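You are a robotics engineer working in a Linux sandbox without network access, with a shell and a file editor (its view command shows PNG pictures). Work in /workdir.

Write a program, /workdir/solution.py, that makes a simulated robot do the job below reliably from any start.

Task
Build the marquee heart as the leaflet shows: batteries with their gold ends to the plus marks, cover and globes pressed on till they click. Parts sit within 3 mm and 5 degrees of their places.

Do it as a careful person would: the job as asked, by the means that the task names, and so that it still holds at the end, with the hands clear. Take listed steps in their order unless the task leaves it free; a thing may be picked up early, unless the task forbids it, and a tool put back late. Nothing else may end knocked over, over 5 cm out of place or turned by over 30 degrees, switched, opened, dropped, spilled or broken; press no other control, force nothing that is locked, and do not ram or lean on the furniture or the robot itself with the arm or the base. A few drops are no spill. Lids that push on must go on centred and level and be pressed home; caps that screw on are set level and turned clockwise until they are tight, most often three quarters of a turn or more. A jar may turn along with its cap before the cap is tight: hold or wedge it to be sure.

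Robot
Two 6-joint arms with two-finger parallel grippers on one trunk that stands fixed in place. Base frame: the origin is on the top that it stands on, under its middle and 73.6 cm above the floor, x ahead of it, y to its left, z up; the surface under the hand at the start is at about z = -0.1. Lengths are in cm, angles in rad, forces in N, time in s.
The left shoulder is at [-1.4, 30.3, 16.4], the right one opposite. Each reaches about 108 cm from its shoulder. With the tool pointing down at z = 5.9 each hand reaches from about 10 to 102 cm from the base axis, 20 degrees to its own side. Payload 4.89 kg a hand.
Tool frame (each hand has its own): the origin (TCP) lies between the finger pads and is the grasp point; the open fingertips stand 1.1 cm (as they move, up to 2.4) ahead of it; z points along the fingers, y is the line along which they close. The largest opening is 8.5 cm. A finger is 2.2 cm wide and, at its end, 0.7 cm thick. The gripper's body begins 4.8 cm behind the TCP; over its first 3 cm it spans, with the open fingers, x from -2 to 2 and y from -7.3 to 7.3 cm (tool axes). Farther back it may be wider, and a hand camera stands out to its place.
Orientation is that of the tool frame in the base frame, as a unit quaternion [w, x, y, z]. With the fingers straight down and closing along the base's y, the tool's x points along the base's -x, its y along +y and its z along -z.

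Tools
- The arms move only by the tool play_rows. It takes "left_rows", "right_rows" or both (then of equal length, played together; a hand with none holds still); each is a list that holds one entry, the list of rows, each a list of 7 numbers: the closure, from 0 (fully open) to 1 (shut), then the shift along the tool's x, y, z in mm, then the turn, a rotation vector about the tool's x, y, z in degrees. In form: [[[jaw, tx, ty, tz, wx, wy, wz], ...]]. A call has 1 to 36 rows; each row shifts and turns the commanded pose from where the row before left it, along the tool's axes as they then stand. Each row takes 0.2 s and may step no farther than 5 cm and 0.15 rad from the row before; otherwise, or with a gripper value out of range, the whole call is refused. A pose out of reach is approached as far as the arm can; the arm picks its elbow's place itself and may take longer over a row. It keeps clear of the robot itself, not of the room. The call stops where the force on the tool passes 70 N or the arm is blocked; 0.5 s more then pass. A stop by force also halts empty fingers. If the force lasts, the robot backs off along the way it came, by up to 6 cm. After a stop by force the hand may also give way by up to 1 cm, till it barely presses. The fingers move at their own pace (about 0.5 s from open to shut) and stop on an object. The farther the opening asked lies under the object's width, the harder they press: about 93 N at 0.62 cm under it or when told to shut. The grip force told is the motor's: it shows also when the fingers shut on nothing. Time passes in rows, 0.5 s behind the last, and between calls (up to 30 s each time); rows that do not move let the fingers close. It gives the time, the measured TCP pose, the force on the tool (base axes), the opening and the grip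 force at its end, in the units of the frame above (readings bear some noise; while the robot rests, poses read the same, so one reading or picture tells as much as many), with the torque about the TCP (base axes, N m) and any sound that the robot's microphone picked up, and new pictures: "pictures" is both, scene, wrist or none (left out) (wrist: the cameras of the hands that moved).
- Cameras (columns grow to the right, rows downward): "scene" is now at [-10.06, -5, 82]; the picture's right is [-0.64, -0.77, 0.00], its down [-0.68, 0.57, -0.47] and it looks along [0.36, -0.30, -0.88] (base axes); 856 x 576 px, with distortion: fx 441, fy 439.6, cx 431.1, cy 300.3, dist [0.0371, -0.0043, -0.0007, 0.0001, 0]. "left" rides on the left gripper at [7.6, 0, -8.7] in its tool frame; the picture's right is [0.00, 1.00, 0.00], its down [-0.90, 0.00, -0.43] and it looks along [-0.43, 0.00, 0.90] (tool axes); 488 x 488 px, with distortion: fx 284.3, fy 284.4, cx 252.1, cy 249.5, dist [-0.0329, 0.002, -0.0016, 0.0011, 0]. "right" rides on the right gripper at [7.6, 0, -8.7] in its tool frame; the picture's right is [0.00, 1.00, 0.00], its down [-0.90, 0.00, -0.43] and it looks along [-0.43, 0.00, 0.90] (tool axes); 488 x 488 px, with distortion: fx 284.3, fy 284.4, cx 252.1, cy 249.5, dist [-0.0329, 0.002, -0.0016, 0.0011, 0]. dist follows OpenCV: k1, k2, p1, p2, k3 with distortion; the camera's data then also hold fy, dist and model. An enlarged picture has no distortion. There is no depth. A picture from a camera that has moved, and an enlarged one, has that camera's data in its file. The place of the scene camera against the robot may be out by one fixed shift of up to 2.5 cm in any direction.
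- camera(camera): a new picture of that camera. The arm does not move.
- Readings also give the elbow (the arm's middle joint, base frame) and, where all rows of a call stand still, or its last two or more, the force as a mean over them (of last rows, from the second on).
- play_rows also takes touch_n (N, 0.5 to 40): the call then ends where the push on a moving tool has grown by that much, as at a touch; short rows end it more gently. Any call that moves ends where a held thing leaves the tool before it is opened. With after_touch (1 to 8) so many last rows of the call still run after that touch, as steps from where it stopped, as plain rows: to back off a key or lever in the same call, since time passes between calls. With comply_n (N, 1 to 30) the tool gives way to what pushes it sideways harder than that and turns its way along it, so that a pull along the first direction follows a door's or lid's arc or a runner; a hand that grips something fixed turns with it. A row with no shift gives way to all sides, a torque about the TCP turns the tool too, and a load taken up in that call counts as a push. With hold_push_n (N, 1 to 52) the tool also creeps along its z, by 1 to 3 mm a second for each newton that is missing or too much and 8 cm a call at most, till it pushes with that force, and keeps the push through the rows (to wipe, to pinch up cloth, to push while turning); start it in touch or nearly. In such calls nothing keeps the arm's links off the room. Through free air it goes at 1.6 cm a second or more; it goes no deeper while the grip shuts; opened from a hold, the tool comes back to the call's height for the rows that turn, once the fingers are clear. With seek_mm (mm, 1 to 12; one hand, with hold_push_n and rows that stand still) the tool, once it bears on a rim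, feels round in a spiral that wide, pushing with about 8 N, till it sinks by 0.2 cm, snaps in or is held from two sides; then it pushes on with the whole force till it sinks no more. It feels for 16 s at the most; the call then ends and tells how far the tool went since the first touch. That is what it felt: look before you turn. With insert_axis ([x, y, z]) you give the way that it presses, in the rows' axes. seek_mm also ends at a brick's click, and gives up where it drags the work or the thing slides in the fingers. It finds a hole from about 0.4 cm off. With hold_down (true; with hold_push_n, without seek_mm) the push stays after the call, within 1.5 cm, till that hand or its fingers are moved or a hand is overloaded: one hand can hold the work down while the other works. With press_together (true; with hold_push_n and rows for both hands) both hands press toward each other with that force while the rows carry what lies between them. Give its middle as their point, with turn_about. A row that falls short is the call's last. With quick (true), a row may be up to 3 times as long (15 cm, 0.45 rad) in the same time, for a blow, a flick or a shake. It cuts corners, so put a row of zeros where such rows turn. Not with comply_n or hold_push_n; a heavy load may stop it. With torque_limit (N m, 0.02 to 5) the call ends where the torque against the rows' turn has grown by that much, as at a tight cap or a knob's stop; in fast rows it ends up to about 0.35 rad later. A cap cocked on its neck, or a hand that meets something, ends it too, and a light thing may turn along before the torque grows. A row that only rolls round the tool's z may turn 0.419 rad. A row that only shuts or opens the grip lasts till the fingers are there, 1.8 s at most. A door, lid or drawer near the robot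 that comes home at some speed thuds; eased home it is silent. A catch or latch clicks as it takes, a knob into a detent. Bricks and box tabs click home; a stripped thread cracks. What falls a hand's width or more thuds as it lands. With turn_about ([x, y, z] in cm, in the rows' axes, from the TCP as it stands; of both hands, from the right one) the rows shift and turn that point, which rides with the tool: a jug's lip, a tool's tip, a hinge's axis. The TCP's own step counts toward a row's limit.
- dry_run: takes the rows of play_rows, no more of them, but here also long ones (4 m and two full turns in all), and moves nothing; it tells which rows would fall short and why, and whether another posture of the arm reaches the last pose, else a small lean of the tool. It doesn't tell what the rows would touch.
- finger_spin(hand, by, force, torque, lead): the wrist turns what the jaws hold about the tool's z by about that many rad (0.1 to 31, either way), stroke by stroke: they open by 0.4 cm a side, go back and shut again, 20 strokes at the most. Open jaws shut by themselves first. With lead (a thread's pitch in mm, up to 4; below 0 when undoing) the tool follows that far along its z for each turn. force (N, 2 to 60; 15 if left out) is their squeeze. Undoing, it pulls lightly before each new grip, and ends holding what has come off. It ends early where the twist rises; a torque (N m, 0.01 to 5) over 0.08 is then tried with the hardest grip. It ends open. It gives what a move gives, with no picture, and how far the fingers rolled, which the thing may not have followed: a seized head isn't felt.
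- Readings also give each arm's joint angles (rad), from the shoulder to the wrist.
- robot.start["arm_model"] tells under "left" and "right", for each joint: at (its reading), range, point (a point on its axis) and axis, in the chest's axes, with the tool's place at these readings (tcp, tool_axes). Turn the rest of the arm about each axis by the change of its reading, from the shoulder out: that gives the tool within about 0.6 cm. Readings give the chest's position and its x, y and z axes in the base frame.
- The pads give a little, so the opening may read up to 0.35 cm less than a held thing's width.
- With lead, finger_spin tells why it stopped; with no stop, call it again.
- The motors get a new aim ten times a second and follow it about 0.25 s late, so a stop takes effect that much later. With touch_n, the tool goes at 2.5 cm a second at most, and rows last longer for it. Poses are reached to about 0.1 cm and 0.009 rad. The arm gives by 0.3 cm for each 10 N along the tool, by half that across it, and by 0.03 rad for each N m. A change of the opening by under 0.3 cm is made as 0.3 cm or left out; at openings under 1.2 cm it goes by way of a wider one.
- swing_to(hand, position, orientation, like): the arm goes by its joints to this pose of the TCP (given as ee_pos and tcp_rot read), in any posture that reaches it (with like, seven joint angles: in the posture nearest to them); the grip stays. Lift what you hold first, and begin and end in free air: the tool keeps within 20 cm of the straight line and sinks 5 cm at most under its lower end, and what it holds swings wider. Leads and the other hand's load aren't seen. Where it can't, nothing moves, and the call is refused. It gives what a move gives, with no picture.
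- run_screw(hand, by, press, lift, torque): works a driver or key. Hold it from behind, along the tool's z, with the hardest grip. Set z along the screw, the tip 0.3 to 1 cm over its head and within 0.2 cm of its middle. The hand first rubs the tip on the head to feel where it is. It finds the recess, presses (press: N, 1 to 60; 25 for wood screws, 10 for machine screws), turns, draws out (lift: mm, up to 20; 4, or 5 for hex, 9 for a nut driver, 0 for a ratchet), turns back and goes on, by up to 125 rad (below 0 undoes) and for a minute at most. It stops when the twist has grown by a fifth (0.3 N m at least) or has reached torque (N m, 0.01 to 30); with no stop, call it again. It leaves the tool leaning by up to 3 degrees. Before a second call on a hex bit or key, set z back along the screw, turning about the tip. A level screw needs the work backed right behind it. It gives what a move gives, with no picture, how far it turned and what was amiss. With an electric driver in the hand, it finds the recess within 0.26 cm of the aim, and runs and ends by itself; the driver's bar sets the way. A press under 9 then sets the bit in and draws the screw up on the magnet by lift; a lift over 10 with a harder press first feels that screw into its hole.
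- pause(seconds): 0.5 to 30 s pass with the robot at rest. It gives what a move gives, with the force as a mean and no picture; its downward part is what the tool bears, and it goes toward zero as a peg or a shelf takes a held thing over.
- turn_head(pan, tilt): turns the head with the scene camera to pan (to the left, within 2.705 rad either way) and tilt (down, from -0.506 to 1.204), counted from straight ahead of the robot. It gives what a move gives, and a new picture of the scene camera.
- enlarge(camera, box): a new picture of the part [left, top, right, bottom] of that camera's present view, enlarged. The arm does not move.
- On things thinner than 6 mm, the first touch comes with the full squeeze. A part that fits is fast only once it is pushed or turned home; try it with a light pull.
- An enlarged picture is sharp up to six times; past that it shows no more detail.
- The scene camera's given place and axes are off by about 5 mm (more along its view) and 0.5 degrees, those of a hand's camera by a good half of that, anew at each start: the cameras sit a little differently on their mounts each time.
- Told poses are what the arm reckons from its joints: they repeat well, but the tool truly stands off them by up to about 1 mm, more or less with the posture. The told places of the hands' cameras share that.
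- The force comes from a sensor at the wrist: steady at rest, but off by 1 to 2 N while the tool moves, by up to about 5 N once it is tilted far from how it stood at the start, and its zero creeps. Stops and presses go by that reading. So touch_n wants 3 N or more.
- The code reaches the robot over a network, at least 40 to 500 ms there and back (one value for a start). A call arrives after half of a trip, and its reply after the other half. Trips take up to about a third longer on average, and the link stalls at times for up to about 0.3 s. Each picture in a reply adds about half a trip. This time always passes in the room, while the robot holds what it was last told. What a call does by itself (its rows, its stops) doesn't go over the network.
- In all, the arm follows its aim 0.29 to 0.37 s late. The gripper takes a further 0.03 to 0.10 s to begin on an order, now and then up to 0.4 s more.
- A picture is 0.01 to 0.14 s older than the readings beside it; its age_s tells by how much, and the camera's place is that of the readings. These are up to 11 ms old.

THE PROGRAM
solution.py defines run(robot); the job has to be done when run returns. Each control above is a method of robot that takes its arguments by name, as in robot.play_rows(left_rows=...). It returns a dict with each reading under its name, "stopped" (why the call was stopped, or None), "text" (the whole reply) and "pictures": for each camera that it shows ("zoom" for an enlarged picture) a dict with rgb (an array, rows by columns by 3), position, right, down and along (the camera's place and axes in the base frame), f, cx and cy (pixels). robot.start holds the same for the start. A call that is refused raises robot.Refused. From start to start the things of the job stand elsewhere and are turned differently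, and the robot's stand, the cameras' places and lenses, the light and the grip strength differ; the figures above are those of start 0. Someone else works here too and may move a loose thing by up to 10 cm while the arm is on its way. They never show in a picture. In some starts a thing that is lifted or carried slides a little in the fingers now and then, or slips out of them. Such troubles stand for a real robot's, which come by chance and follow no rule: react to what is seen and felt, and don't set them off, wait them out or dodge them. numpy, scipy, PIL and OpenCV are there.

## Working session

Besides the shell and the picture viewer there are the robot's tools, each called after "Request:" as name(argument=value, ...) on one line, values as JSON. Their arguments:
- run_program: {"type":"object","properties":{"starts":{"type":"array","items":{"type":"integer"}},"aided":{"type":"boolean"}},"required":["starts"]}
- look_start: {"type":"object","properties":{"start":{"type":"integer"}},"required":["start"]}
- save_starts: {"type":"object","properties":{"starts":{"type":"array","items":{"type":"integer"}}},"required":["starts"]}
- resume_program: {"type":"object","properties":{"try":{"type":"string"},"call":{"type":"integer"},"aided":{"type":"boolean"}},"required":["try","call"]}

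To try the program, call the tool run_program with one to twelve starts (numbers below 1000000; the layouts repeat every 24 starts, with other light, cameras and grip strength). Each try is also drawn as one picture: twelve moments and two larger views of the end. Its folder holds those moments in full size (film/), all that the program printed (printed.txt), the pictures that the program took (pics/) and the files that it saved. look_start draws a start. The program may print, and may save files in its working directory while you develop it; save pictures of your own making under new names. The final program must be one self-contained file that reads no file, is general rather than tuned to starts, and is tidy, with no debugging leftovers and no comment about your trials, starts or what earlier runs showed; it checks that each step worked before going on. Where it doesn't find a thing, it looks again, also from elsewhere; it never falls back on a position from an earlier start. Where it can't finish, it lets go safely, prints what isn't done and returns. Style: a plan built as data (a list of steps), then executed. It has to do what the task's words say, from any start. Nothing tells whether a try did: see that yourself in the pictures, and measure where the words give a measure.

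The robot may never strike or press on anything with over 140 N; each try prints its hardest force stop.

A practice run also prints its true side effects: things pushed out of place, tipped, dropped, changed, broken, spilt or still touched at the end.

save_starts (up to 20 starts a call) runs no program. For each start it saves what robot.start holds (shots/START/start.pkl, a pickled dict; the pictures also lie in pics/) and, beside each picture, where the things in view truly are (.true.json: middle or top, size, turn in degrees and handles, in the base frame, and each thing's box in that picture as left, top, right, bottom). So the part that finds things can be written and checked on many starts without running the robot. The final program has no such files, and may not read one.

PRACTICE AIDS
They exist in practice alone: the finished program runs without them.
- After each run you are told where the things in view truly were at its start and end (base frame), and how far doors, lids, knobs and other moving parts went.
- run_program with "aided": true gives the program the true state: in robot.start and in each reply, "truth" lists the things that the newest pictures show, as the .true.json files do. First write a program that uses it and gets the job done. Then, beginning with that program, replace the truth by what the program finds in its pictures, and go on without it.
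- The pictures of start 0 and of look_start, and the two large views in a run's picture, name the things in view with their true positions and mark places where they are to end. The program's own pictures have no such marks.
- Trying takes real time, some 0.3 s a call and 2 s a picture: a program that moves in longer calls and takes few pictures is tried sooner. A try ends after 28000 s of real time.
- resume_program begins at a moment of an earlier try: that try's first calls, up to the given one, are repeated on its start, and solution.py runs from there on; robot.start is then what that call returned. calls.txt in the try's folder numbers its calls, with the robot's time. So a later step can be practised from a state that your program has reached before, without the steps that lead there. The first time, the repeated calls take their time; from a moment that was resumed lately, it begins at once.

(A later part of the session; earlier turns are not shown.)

View /workdir/pics/a.png

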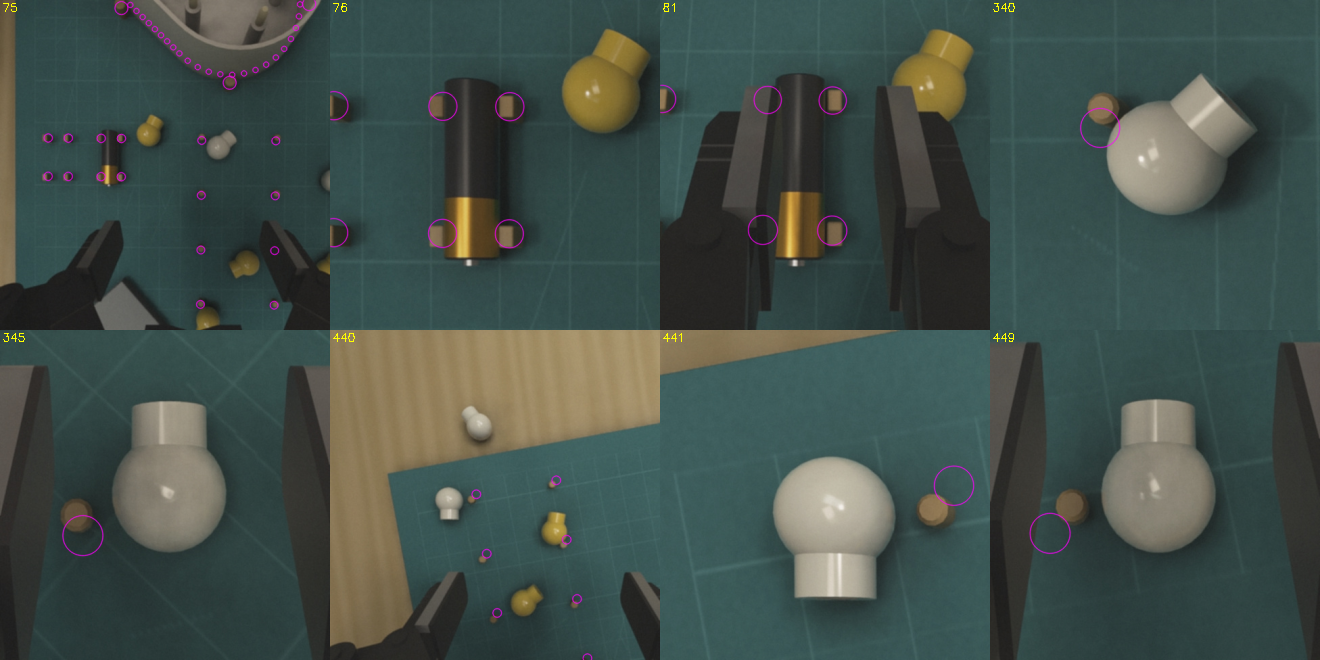

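```bash
cd /workdir && wc -l src/* && cat src/10_geometry.py src/15_view.py src/17_chart.py
```

```text
  135 src/10_geometry.py
  196 src/15_view.py
   37 src/17_chart.py
  356 src/20_arm.py
  271 src/25_kit.py
  148 src/30_bench.py
  200 src/40_looking.py
  352 src/50_building.py
   38 src/60_plan.py
 1733 total
"""Builds the marquee heart: batteries, cover, face, white globes, yellow globes.

Lengths are in cm, angles in rad and forces in N. Poses are 4 x 4 matrices in the
robot's base frame. The kit's frame lies on the board under the middle of the battery
box, with x toward the heart's notch and z up.
"""
from copy import copy
from dataclasses import dataclass
from functools import cached_property
from itertools import product

import cv2
import numpy as np
from scipy import ndimage
from scipy.optimize import least_squares
from scipy.spatial.transform import Rotation

DEG = np.pi / 180
EX, EY, EZ = np.eye(3)
NO_BALLS = np.zeros((0, 4))


class Setback(Exception):
    """A step did not go as planned; it may be tried again."""


class NotThere(Setback):
    """A close look does not show a part where one was thought to lie."""


# ---------------------------------------------------------------- geometry

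def unit(v):
    v = np.asarray(v, float)
    return v / np.maximum(np.linalg.norm(v, axis=-1, keepdims=True), 1e-12)


def length(v):
    return np.linalg.norm(v, axis=-1)


def wrap(angle):
    return (angle + np.pi) % (2 * np.pi) - np.pi


def heading(v):
    return np.arctan2(v[1], v[0])


def level(yaw):
    return np.array([np.cos(yaw), np.sin(yaw), 0.0])


def between(a, b):
    return np.arccos(np.clip(unit(a) @ unit(b), -1, 1))


def turn(vector):
    return cv2.Rodrigues(np.array(vector, float))[0]


def turn_vector(rotation):
    return Rotation.from_matrix(rotation).as_rotvec()


def swing(a, b):
    """The smallest rotation that takes direction a to direction b."""
    axis = np.cross(a, b)
    if length(axis) < 1e-9:
        axis = np.cross(a, EX if abs(a[0]) < 0.9 else EY)
    return turn(unit(axis) * between(a, b))


def pose(position=(0, 0, 0), rotation=np.eye(3)):
    result = np.eye(4)
    result[:3, :3], result[:3, 3] = rotation, position
    return result


def inverse(frame):
    return pose(-frame[:3, :3].T @ frame[:3, 3], frame[:3, :3].T)


def apply(frame, points):
    return np.asarray(points, float) @ frame[:3, :3].T + frame[:3, 3]


def shifted(frame, by):
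    return pose(frame[:3, 3] + by, frame[:3, :3])


def nudged(frame, twist):
    """The frame, shifted and turned along its own axes."""
    return frame @ pose(twist[:3], turn(twist[3:6]))


def pinned(rotation, local, target):
    """The pose with this rotation that has its local point at the target."""
    return pose(np.asarray(target) - rotation @ np.asarray(local), rotation)


def blend(a, b, share):
    rotation = a[:3, :3] @ turn(share * turn_vector(a[:3, :3].T @ b[:3, :3]))
    return pose(a[:3, 3] + share * (b[:3, 3] - a[:3, 3]), rotation)


def attitude(yaw, lean=0.0, roll=0.0):
    """Tool axes with the fingers down; a positive lean raises the camera's side."""
    return turn(yaw * EZ) @ np.diag([-1.0, 1, -1]) @ turn(lean * EY) @ turn(roll * EX)


def ring(radius, z=0.0, count=24):
    a = np.arange(count) * 2 * np.pi / count
    return np.c_[radius * np.cos(a), radius * np.sin(a), np.full(count, z)]


def grid(*axes):
    return np.stack(np.meshgrid(*axes, indexing='ij'), -1).reshape(-1, len(axes)).astype(float)


def balls(points, radius):
    points = np.atleast_2d(points)
    return np.c_[points, np.full(len(points), radius)]


def carried(frame, body):
    """A set of balls, given in the frame's axes, in the axes that the frame is given in."""
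    return np.c_[apply(frame, body[:, :3]), body[:, 3]]


def all_round(count):
    """Directions spread evenly over the sphere."""
    z, angle = 1 - (2 * np.arange(count) + 1) / count, np.arange(count) * np.pi * (3 - np.sqrt(5))
    return np.c_[np.sqrt(1 - z * z) * np.cos(angle), np.sqrt(1 - z * z) * np.sin(angle), z]

# ---------------------------------------------------------------- pictures

TONE_WEIGHTS = np.array([1.0, 1.5, 1.5])
MOUNT_DOUBT, VIEW_DOUBT = (0.4, 0.4, 0.4, 0.006, 0.006, 0.006), (0.04, 0.04, 0.1)


def camera_pose(data):
    axes = Rotation.from_matrix(np.c_[data['right'], data['down'], data['along']]).as_matrix()
    return pose(data['position'], axes)


class View:
    """A picture together with the camera that took it."""

    def __init__(self, data, frame):
        self.rgb, self.frame = data['rgb'], frame
        self.focal, self.middle = data['f'], np.array([data['cx'], data['cy']])
        self.tool, self.gap, self.white = None, FULL_GAP, None

    def twin(self):
        """The same picture, with a camera of its own to move."""
        other = copy(self)
        other.tones = self.tones
        return other

    @property
    def eye(self):
        return self.frame[:3, 3]

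    def scale(self, point):
        """Pixels per cm at that point."""
        return self.focal / max((np.asarray(point) - self.eye) @ self.frame[:3, 2], 1.0)

    def project(self, points):
        local = (np.asarray(points, float) - self.eye) @ self.frame[:3, :3]
        return np.clip(local[..., :2] / np.maximum(local[..., 2:], 1e-3), -2, 2) * self.focal + self.middle

    def on_level(self, pixels, z):
        """The points at this height that the pixels show."""
        rays = (np.asarray(pixels) - self.middle) / self.focal @ self.frame[:3, :2].T + self.frame[:3, 2]
        return self.eye + rays * (z - self.eye[2]) / np.minimum(rays[..., 2:], -1e-3)

    def contains(self, pixels, border=2):
        return ((pixels >= border) & (pixels < np.array(self.rgb.shape[1::-1]) - 1 - border)).all(-1)

    def shows(self, points, border=2):
        """Which points lie in the picture and are not hidden by the hand's own fingers."""
        points = np.asarray(points, float)
        seen = self.contains(self.project(points), border)
        if self.tool is not None:
            boxes = gripper_boxes(self.gap)[:6] + np.array([[-0.05], [0.05]])
            for side in ((1, 1, 1), (1, -1, 1)):
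                eye, local = apply(inverse(self.tool), self.eye) * side, apply(inverse(self.tool), points) * side
                for box in boxes:
                    seen &= ~behind_box(eye, local, *box)
        return seen

    @cached_property
    def tones(self):
        """Log brightness, redness (against green) and yellowness (green against blue) of each pixel."""
        r, g, b = np.moveaxis(np.log(cv2.GaussianBlur(self.rgb.astype(np.float32), (0, 0), 0.9) + 10), -1, 0)
        return np.dstack([(r + 2 * g + b) / 4, r - g, g - b])

    def sample(self, pixels, image=None):
        image = self.tones if image is None else image
        flat = np.asarray(pixels, np.float32).reshape(-1, 2)
        padded = np.resize(flat, (len(flat) // 256 + 1, 256, 2))
        values = cv2.remap(image, padded, None, cv2.INTER_LINEAR, borderMode=cv2.BORDER_REPLICATE)
        return values.reshape((-1,) + image.shape[2:])[:len(flat)].reshape(np.shape(pixels)[:-1] + image.shape[2:])

    def tone(self, points):
        return np.median(self.sample(self.project(points)), 0)


def behind_box(eye, points, low, high):
    """Which of the sight lines from the eye to the points pass through the box."""
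    span = points - eye
    span = np.where(np.abs(span) < 1e-9, 1e-9, span)
    a, b = (low - eye) / span, (high - eye) / span
    return np.maximum(np.minimum(a, b).max(-1), 0) < np.minimum(np.maximum(a, b).min(-1), 1)


# ---------------------------------------------------------------- fitting outlines to pictures

def strokes(corners, shade=0, step=0.3, closed=True):
    """Cuts a polygon into rows of start, end and shade (1: lighter inside, -1: darker, 0: either)."""
    corners = np.asarray(corners, float)
    rows = []
    for a, b in zip(corners, np.roll(corners, -1, 0)[:len(corners) if closed else -1]):
        cuts = np.linspace(a, b, max(1, round(length(b - a) / step)) + 1)
        rows.append(np.c_[cuts[:-1], cuts[1:], np.full(len(cuts) - 1, shade)])
    return np.vstack(rows)


def middles(lines):
    return (lines[:, :3] + lines[:, 3:6]) / 2


def flattened(points, eye):
    """The points as an eye that looks at the origin sees them, to the scale of things at the origin."""
    local = (points - eye) @ swing(EZ, unit(-eye))
    return (length(eye) * local[:, :2] / local[:, 2:]).astype(np.float32)


def silhouette(corners, eye):
    return corners[cv2.convexHull(flattened(corners, eye), returnPoints=False)[:, 0]]


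def find_edges(view, frame, lines, reach):
    """Looks across each stroke for an edge within reach (cm) of where the frame puts it."""
    world = apply(frame, middles(lines))
    scale = view.scale(world.mean(0))
    steps = max(3, int(np.ceil(reach * scale)))
    lines = lines[view.shows(world, min(steps, 8))]
    if not len(lines):
        return None
    a, b = view.project(apply(frame, lines[:, :3])), view.project(apply(frame, lines[:, 3:6]))
    normal = unit(b - a) @ np.array([[0.0, 1], [-1, 0]])
    offsets = np.arange(-steps - 3, steps + 4)
    along = a[:, None] + np.array([0.2, 0.5, 0.8])[:, None] * (b - a)[:, None]
    profile = view.sample(along[:, :, None] + offsets[:, None] * normal[:, None, None]).mean(1)
    slope = ndimage.gaussian_filter1d(profile, 1.0, axis=1, order=1)[:, 2:-2]
    offsets, shade = offsets[2:-2], lines[:, 6:]
    strength = np.where(shade == 0, length(slope * TONE_WEIGHTS), -shade * slope[..., 0])
    inner = strength[:, 1:-1]
    peaks = np.where((inner >= strength[:, :-2]) & (inner >= strength[:, 2:]), inner, 0)
    best = 1 + np.argmax(peaks * (1 - 0.5 * (offsets[1:-1] / steps) ** 2), axis=1)
    left, top, right = (strength[np.arange(len(lines)), best + k] for k in (-1, 0, 1))
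    offset = offsets[best] + np.clip(0.5 * (right - left) / np.maximum(2 * top - left - right, 1e-6), -0.5, 0.5)
    found = (top > 0.012) & (top >= left) & (top >= right)
    return Edges(view, middles(lines), (a + b) / 2 + offset[:, None] * normal, normal / scale, found)


@dataclass
class Edges:
    """Points of a model's outline, and where one view shows them."""
    view: View
    points: np.ndarray
    pixels: np.ndarray
    normals: np.ndarray
    found: np.ndarray

    def errors(self, frame):
        return ((self.view.project(apply(frame, self.points)) - self.pixels) * self.normals).sum(1)


def fit_outline(views, outline, frame, reaches, spread=(1, 1, 1, 0.5, 0.5, 0.5), calibrate=False):
    """Moves a model's frame till its outline lies on the edges in the views.

    outline(eye) gives the strokes as seen from a point in the model's axes, and spread how
    far the first frame may be out. Of several views, each may be a little off its told place.
    With calibrate, the camera's place on the hand is fitted too and the views are corrected.
    Returns the frame and the share of the outline that was found.
    """
    first, share, trials = frame, 0.0, [view.twin() for view in views]
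    spread = np.r_[spread, MOUNT_DOUBT if calibrate else (), VIEW_DOUBT * len(views) if len(views) > 1 else ()]
    x, sways = np.zeros(len(spread)), 12 if calibrate else 6

    def errors(x, edges):
        mount = nudged(np.eye(4), x[6:]) if calibrate else np.eye(4)
        for trial, view, sway in zip(trials, views, x[sways:].reshape(-1, 3)):
            trial.frame = view.frame @ shifted(mount, sway)
        moved = nudged(first, x)
        return np.concatenate([e.errors(moved) for e in edges])

    for reach in reaches:
        edges = [find_edges(view, frame, outline(apply(inverse(frame), view.eye)), reach) for view in trials]
        edges = [e for e in edges if e is not None]
        if not edges:
            return frame, 0.0
        found = np.concatenate([e.found for e in edges])
        base = errors(x, edges)
        slopes = np.array([errors(x + 1e-4 * step, edges) - base for step in np.eye(len(x))]).T / 1e-4
        move = np.zeros(len(x))
        for width in reach * np.array([1, 0.5, 0.3, 0.2, 0.2]):
            weight = found / (1 + ((base + slopes @ move) / width) ** 2) ** 2 / 0.05 ** 2
            move = -np.linalg.solve((slopes.T * weight) @ slopes + np.diag(spread ** -2.0),
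                                    (slopes.T * weight) @ base + x / spread ** 2)
        x = x + move
        frame = nudged(first, x)
        tolerance = np.maximum(0.03, 0.9 * np.concatenate([length(e.normals) for e in edges]))
        share = float(np.sum(found & (np.abs(errors(x, edges)) < tolerance)) / max(len(found), 12))
    if calibrate:
        for view in views:
            view.frame = nudged(view.frame, x[6:])
    return frame, share


def edge_score(view, frame, lines, reach=0.15):
    """How well the strokes part unlike tones, from 0 to 1."""
    lines = lines[view.shows(apply(frame, middles(lines)))]
    a, b = view.project(apply(frame, lines[:, :3])), view.project(apply(frame, lines[:, 3:6]))
    across = reach * view.scale(frame[:3, 3]) * unit(b - a) @ np.array([[0.0, 1], [-1, 0]])
    contrast = length((view.sample((a + b) / 2 + across) - view.sample((a + b) / 2 - across)) * (0.5, 2, 2))
    return float(np.mean(np.tanh(contrast / 0.4))) if len(lines) else 0.0

# ---------------------------------------------------------------- searching pictures

class Chart:
    """A view laid flat on a level, in which shapes are looked for by the run of their edges."""

    def __init__(self, view, z, cell):
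        self.z, self.cell = z, cell
        rows, columns = view.rgb.shape[:2]
        corners = view.on_level(grid((0, columns), (0, rows)), z)[:, :2]
        reach = 1.15 * (view.eye[2] - z)
        self.low, high = np.clip([corners.min(0), corners.max(0)], view.eye[:2] - reach, view.eye[:2] + reach)
        xs, ys = (np.arange(a, b + cell, cell) for a, b in zip(self.low, high))
        blur = 0.4 * cell * view.focal / (view.eye[2] - z)
        tones = view.sample(view.project(grid(xs, ys, [z])), cv2.GaussianBlur(view.tones, (0, 0), blur))
        tones = tones.reshape(len(xs), len(ys), 3) * TONE_WEIGHTS
        gx, gy = (ndimage.gaussian_filter(tones, (0.8, 0.8, 0), order) for order in ((1, 0, 0), (0, 1, 0)))
        power = (gx * gx + gy * gy).sum(-1, keepdims=True) + 0.03 ** 2
        self.grain = np.dstack([(gx * gx - gy * gy).sum(-1), (2 * gx * gy).sum(-1)]) / power

    def matches(self, lines, yaws, least):
        """Frames at which the strokes lie on edges, with their scores from 0 to 1, the best first."""
        half = int(length(middles(lines)[:, :2]).max() / self.cell) + 2
        scores = []
        for yaw in yaws:
            rotation = turn(yaw * EZ)
            cells = np.round((middles(lines) @ rotation.T)[:, :2] / self.cell).astype(int) + half
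            angle = 2 * (heading((lines[:, 3:6] - lines[:, :3]).T) + yaw + np.pi / 2)
            kernel = np.zeros((2 * half + 1, 2 * half + 1, 2), np.float32)
            np.add.at(kernel, tuple(cells.T), np.c_[np.cos(angle), np.sin(angle)] / len(lines))
            scores.append(sum(cv2.filter2D(self.grain[..., k].astype(np.float32), -1, kernel[..., k],
                                           borderType=cv2.BORDER_CONSTANT) for k in (0, 1)))
        best, which = np.max(scores, 0), np.argmax(scores, 0)
        peaks = np.argwhere((best > least) & (best == ndimage.maximum_filter(best, 7)))
        found = [(pose((*(self.low + self.cell * peak), self.z), turn(yaws[which[tuple(peak)]] * EZ)),
                  float(best[tuple(peak)])) for peak in peaks]
        return sorted(found, key=lambda match: -match[1])[:60]
```

```bash
cd /workdir && cat src/20_arm.py
```

```text
# ---------------------------------------------------------------- the arms

WRIST_OFFSET, UPPER_ARM, FOREARM, WRIST_LINK, TOOL_LENGTH = 13.4, 42.5, 39.2, 10.0, 24.2
FULL_GAP = 8.5
PAD_HALF_WIDTH = 1.1
STIFFNESS = 32.0                      # N per cm along the tool
PLUMB_LEAN = 25.5 * DEG               # the lean at which the hand camera looks straight down
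ROW_SHIFT, ROW_TURN = 4.6, 0.14
HEAD_STAND = np.vstack([balls(np.vstack([ring(3.2, z, 12) for z in (0, 2, 4, 5.5)]), 2.0),
                        balls(np.linspace((-8, 0, 9), (5, 0, 9), 8), 3.2),
                        balls(np.linspace((0, 0, 10), (-4, 0, 72), 26), 3.0),
                        balls([(-8, 0, 80)], 11.0)])


def fingertip(gap):
    """How far the fingertips stand ahead of the TCP at this opening."""
    return np.interp(gap, [0, 2, 3.5, 5, 6, 7, 8.5], [2.42, 2.40, 2.29, 2.09, 1.90, 1.64, 1.10])


def gripper_boxes(gap):
    """The gripper as boxes (low and high corners) in tool axes, for one of its mirrored halves."""
    half, tip = gap / 2, fingertip(gap)
    return np.array([
        [(-1.1, half, tip - 4.2), (1.1, half + 0.68, tip)],
        [(-0.9, half, tip - 4.4), (0.9, half + 1.35, tip - 0.7)],
        [(-1.4, half, -4.8), (1.4, half + 2.0, tip - 3.6)],
        [(-1.95, max(half - 0.6, 0), -4.8), (1.95, half + 3.4, tip - 4.4)],
        [(-2.0, 3.0, -10.0), (2.0, 6.3 + 0.13 * gap, -3.8)],
        [(-2.0, 0.0, -10.0), (2.0, 3.0, -4.8)],
        [(-3.8, 0.0, -14.5), (3.8, 4.2, -9.6)],
        [(-5.6, 0.0, -11.9), (-3.0, 1.9, -8.0)],
        [(3.0, 0.0, -12.5), (9.9, 1.7, -8.0)]])


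class Linkage:
    """Kinematics and rough shape of one arm. The left arm is the mirror image of the right."""

    def __init__(self, model, chest):
        self.shoulder = np.add(chest, model['point'][0])
        self.mirror = np.diag([1.0, -np.sign(self.shoulder[1]), 1.0])
        self.limits = np.delete(np.array(model['range']), 2, axis=0)

    @staticmethod
    def _axes(q):
        out, side = level(q[0]), level(q[0] + np.pi / 2)
        upper, fore, link = (out * np.sin(a) + EZ * np.cos(a)
                             for a in (q[1], q[1] + q[2], q[1] + q[2] - q[3] + np.pi / 2))
        along = np.cos(q[4]) * side + np.sin(q[4]) * np.cross(side, link)
        return side, upper, fore, link, along

    def tool(self, q):
        side, upper, fore, link, z = self._axes(q)
        x = -link * np.cos(q[5]) - np.cross(z, link) * np.sin(q[5])
        tcp = (WRIST_OFFSET * side + UPPER_ARM * upper + FOREARM * fore
               + WRIST_LINK * link + TOOL_LENGTH * z)
        return pose(self.shoulder + self.mirror @ tcp,
                    self.mirror @ np.c_[x, np.cross(z, x), z] @ self.mirror)

    def joints(self, tool, slack=0.05):
        """The elbow-up joint angles for a tool pose, or None where it is out of reach."""
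        axes = self.mirror @ tool[:3, :3] @ self.mirror
        x, z = axes[:, 0], axes[:, 2]
        wrist = self.mirror @ (tool[:3, 3] - self.shoulder) - TOOL_LENGTH * z
        radius = np.hypot(*wrist[:2])
        if radius < WRIST_OFFSET + 3:
            return None
        pan = heading(wrist) - np.arcsin(WRIST_OFFSET / radius)
        out, side = level(pan), level(pan + np.pi / 2)
        if abs(z @ side) > 0.94:
            return None
        link = unit(np.cross(z, side))
        reach, rise = (wrist - WRIST_LINK * link) @ out, wrist[2] - WRIST_LINK * link[2]
        cosine = (reach ** 2 + rise ** 2 - UPPER_ARM ** 2 - FOREARM ** 2) / (2 * UPPER_ARM * FOREARM)
        if not -1 < cosine < np.cos(0.3 + slack):
            return None
        elbow = np.arccos(cosine)
        lift = np.arctan2(reach, rise) - np.arctan2(FOREARM * np.sin(elbow), UPPER_ARM + FOREARM * cosine)
        pitch = lift + elbow + np.arctan2(link[2], link @ out)
        q = np.array([pan, lift, elbow, pitch, np.arccos(z @ side),
                      np.arctan2(-x @ np.cross(z, link), -x @ link)])
        inside = (q > self.limits[:, 0] + slack) & (q < self.limits[:, 1] - slack)
        return q if inside.all() else None

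    def shape(self, q):
        """Balls that cover the base with the upper arm, the forearm, and the wrist."""
        side, upper, fore, link, z = self._axes(q)
        elbow = UPPER_ARM * upper
        knuckle = elbow + FOREARM * fore
        wrist = knuckle + WRIST_OFFSET * side + WRIST_LINK * link

        def rods(*items):
            return np.vstack([balls(self.shoulder + np.linspace(a, b, int(length(b - a) / 3) + 2)
                                    @ self.mirror, radius) for a, b, radius in items])

        return (rods((-17 * EZ, -15 * EZ, 7.6), (-12 * EZ, 2 * EZ, 6.3), (0 * side, 16 * side, 6.5),
                     (13.8 * side, elbow + 13.8 * side, 5.4), (elbow, elbow + 16 * side, 6.5)),
                rods((elbow + 0.7 * side, knuckle + 0.7 * side, 4.3)),
                rods((knuckle - 2 * side, knuckle + WRIST_OFFSET * side, 4.3),
                     (wrist - 12.5 * link, wrist, 4.3), (wrist - 2.5 * z, wrist + 9 * z, 4.2)))


def ball_gap(a, b):
    if not len(a) or not len(b):
        return np.inf
    return (length(a[:, None, :3] - b[None, :, :3]) - a[:, None, 3] - b[None, :, 3]).min()


def gripper_gap(tool, gap, obstacles):
    """The least distance between the gripper and a set of balls."""
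    if not len(obstacles):
        return np.inf
    local = apply(inverse(tool), obstacles[:, :3])
    local[:, 1] = np.abs(local[:, 1])
    boxes = gripper_boxes(gap)
    outside = np.maximum(boxes[:, 0] - local[:, None], local[:, None] - boxes[:, 1])
    distance = length(np.maximum(outside, 0)) + np.minimum(outside.max(-1), 0)
    return (distance - obstacles[:, 3:]).min()


def gripper_corners(tool, gap):
    boxes = gripper_boxes(gap)
    corners = np.where(grid(*[(0, 1)] * 3) > 0, boxes[:, 1:], boxes[:, :1]).reshape(-1, 3)
    return apply(tool, np.vstack([corners, corners * (1, -1, 1)]))


class Hand:
    """One arm with its gripper and camera."""

    def __init__(self, robot, name, bench):
        self.robot, self.name, self.bench = robot, name, bench
        self.linkage = Linkage(robot.start['arm_model'][name], robot.start['chest position'])
        self.reply = robot.start
        self.aim = self.measured()
        self.opening = FULL_GAP
        self.load = NO_BALLS
        self.clicks = 0
        self.white = None
        self.correction = np.eye(4)
        self.lens = robot.start['pictures'][name]
        self.mount, self.mount_count = inverse(self.aim) @ camera_pose(self.lens), 1

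    def ask(self, control, **arguments):
        try:
            return getattr(self.robot, control)(**arguments)
        except self.robot.Refused as refusal:
            raise Setback(f'{control} was refused: {refusal}') from refusal

    # ---- readings

    def read(self, what):
        return np.array(self.reply[f'{self.name}_{what}'], float)

    def measured(self):
        return pose(self.read('ee_pos'), Rotation.from_quat(np.roll(self.read('tcp_rot'), -1)).as_matrix())

    @property
    def gap(self):
        return float(self.read('finger_gap'))

    @property
    def q(self):
        return np.delete(self.read('joint angles'), 2)

    def outline(self):
        """Balls that cover this whole arm, for the other arm to keep clear of."""
        gripper = balls(apply(self.aim, [(0, 0, -2), (0, 0, -8), (5, 0, -10)]), 7.5)
        return np.vstack([*self.linkage.shape(self.q), gripper])

    # ---- pictures

    def picture(self, target, span=np.inf):
        """A picture from the hand camera, enlarged to span cm around the target."""
        wide = self.view_from(self.aim)
        rows, columns = wide.rgb.shape[:2]
        size = int(np.clip(span * wide.scale(target), columns / 6, min(rows, columns)))
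        corner = np.clip(np.round(wide.project(target) - size / 2), 0, (columns - size, rows - size))
        box = [int(v) for v in (*corner, *(corner + size))]
        data = self.ask('enlarge', camera=self.name, box=box)['pictures']['zoom']
        told = camera_pose(data)
        self.mount_count += 1
        self.mount = blend(self.mount, inverse(self.measured()) @ told, 1 / self.mount_count)
        view = View(data, told @ self.correction)
        view.tool, view.gap, view.white = told @ inverse(self.mount), self.gap, self.white
        if length(view.tool[:3, 3] - self.aim[:3, 3]) < 0.25 and length(self.read('force')) < 6:
            self.aim = view.tool
        return view

    def view_from(self, tool):
        """The hand camera as it would stand at a tool pose."""
        view = View(self.lens, tool @ self.mount @ self.correction)
        view.tool, view.gap = tool, self.gap
        return view

    def viewpoint(self, target, distance, yaw, lean=PLUMB_LEAN, aside=0.0, raised=10 * DEG):
        """The tool pose that shows the target by these angles aside from and above the picture's middle."""
        sight = distance * unit([np.tan(aside), -np.tan(raised), 1])
        return pinned(attitude(yaw, lean), apply(self.mount, sight), target)

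    # ---- planning

    def clearance(self, tool, obstacles, gap=None, slack=0.08):
        """Room left at a pose: round the gripper, under it, and round the arm.

        The gripper counts as it is now, with its load, or else empty at the given gap.
        """
        q = self.linkage.joints(tool, slack)
        if q is None:
            return -np.inf, -np.inf, -np.inf
        load = carried(tool, self.load if gap is None else NO_BALLS)
        gap = max(self.gap, self.opening) if gap is None else gap
        root, forearm, wrist = self.linkage.shape(q)
        near = obstacles[length(obstacles[:, :3] - apply(tool, (0, 0, -5))) - obstacles[:, 3] < 22]
        around = min(gripper_gap(tool, gap, near), ball_gap(load, near))
        lowest = np.vstack([gripper_corners(tool, gap), load[:, :3] - load[:, 3:] * EZ])
        under = (lowest[:, 2] - self.bench.floor(lowest)).min()
        links = np.vstack([root[root[:, 2] > 22], forearm, wrist])
        tall = obstacles[obstacles[:, 2] + obstacles[:, 3] > links[:, 2].min() - 10]
        arm = min(ball_gap(links, tall) - 3.3, wrist[:, 2].min() - 10.5, ball_gap(wrist, root) - 2.5,
                  gripper_gap(tool, gap, root) - 1.8, gripper_gap(tool, gap, forearm),
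                  gripper_gap(tool, gap, HEAD_STAND) - 1.0, ball_gap(load, root))
        return around, under, arm

    def can_stand(self, tool, margin=1.5):
        around, under, arm = self.clearance(tool, self.bench.obstacles(self))
        return min(around, under) > margin and arm > 0.5

    def _crossing(self, start, end, style):
        """Poses from start to end that turn the joints evenly; None where one is out of reach."""
        q0, q1 = self.linkage.joints(start, -0.02), self.linkage.joints(end, 0.0)
        if q0 is None or q1 is None:
            return None
        a, b = start[:3, 3] - self.linkage.shoulder, end[:3, 3] - self.linkage.shoulder

        def at(share):
            tool = self.linkage.tool(q0 + share * (q1 - q0))
            line = a + share * (b - a)
            if style == 'arc':
                radius = (1 - share) * np.hypot(*a[:2]) + share * np.hypot(*b[:2])
                line[:2] = radius * level(heading(a) + share * (heading(b) - heading(a)))[:2]
            return tool if style == 'joints' else pose(self.linkage.shoulder + line, tool[:3, :3])

        count = int(max(length(b - a) / 3.8, np.abs(q1 - q0).max() / 0.13)) + 1
        return [at(k / count) for k in range(1, count)] + [end]

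    def allowed(self, path):
        """Asks the robot whether it would follow the path to its end."""
        path = spaced(self.aim, path, 50.0, 1.0)
        path = path[::-(len(path) // 36 + 1)][::-1]
        return not path or 'in reach' in self.ask('dry_run', **self._rows([self.aim, *path]))['text']

    def route(self, end):
        """A clear way from here to the pose, as a list of poses, or None."""
        obstacles = self.bench.obstacles(self)
        ends = [(tool[:3, 3], np.array(self.clearance(tool, obstacles, slack=-0.02))) for tool in (self.aim, end)]
        if any(room.min() == -np.inf for _, room in ends):
            return None
        wanted = np.array([1.8, 2.0, 0.5])

        def clear(path):
            before, tight = self.linkage.joints(self.aim, -0.02), False
            for tool in spaced(self.aim, path, 2.0, 0.12):
                need = np.min([wanted] + [room - 0.25 + 0.15 * length(tool[:3, 3] - at) for at, room in ends], 0)
                q = self.linkage.joints(tool, 0.0)
                if q is None or np.abs(q - before).max() > 0.6:
                    return False
                room = np.array(self.clearance(tool, obstacles, slack=0.0))
                if (room < need).any():
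                    return False
                before, tight = q, tight or room[2] < 4.5
            return not tight or self.allowed(path)

        def lifted(tool, height):
            """The pose, raised to this height and drawn away from the arm's own base."""
            out = self.linkage.mirror @ level(self.linkage.joints(tool, -0.02)[0])
            radius = length((tool[:3, 3] - self.linkage.shoulder)[:2])
            return shifted(tool, (height - tool[2, 3]) * EZ + 1.5 * max(22 - radius, 0) * out)

        top = max(self.aim[2, 3], end[2, 3])
        for height in (None, top, top + 4, top + 9, top + 16, top + 26):
            start, stop = (tool if height is None else lifted(tool, height) for tool in (self.aim, end))
            for style in ('line', 'arc', 'joints'):
                crossing = self._crossing(start, stop, style)
                if crossing is not None and clear([start, *crossing, end]):
                    return [start, *crossing, end]
        return None

    # ---- moving

    def _rows(self, poses):
        closure = 1 - self.opening / FULL_GAP
        steps = [inverse(a) @ b for a, b in zip(poses, poses[1:])]
        rows = [[closure, *(10 * s[:3, 3]).tolist(), *(turn_vector(s[:3, :3]) / DEG).tolist()] for s in steps]
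        return {f'{self.name}_rows': [rows]}

    def _play(self, poses, **options):
        """Plays one row per pose. Returns whether an asked-for touch ended it."""
        for first in range(0, len(poses), 36):
            part = [self.aim, *poses[first:first + 36]]
            self.reply = self.ask('play_rows', **self._rows(part), **options)
            self.clicks += sum(line.startswith('heard') and ('snap' in line or 'click' in line)
                               for line in self.reply['text'].splitlines())
            now, stopped = self.measured(), self.reply['stopped']
            if stopped and 'as much as was asked' in stopped:
                line = spaced(part[0], part[1:], 0.02, 0.01)
                self.aim = min(line, key=lambda tool: length(tool[:3, 3] - now[:3, 3]))
                return True
            lag = inverse(now) @ part[-1]
            give = 0.4 + 1.5 * length(self.read('force')) / STIFFNESS
            if stopped or length(lag[:3, 3]) > give or length(turn_vector(lag[:3, :3])) > 0.1:
                self.aim = now
                raise Setback(f'the {self.name} arm stopped short: {stopped or "out of reach"}')
            self.aim = part[-1]
        return False

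    def slide(self, *poses, step=ROW_SHIFT, **options):
        """Moves straight through the poses, by at most step cm a row."""
        return self._play(spaced(self.aim, poses, step, ROW_TURN) or [self.aim], **options)

    def travel(self, path):
        self.slide(*path)
        self.aim = blend(self.aim, self.measured(), 0.5)

    def travel_to_any(self, poses, margin=1.5):
        """Goes to the first of the poses that is clear and has a clear way to it."""
        tries = 0
        for tool in poses:
            if tries < 8 and self.can_stand(tool, margin):
                tries += 1
                path = self.route(tool)
                if path is not None:
                    self.travel(path)
                    return True
        return False

    def rise(self, height):
        if self.aim[2, 3] < height - 0.5:
            self.slide(shifted(self.aim, (height - self.aim[2, 3]) * EZ), step=2.5)

    def jaws(self, opening):
        self.opening = float(np.clip(opening, 0, FULL_GAP))
        self._play([self.aim])


def spaced(start, poses, shift, angle):
    """The path through the poses, cut into steps no longer than shift and angle."""
    result = []
    for end in poses:
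        step = inverse(start) @ end
        size = max(length(step[:3, 3]) / shift, length(turn_vector(step[:3, :3])) / angle)
        if size > 1e-4:
            count = int(np.ceil(size))
            result += [blend(start, end, k / count) for k in range(1, count + 1)]
            start = end
    return result
```

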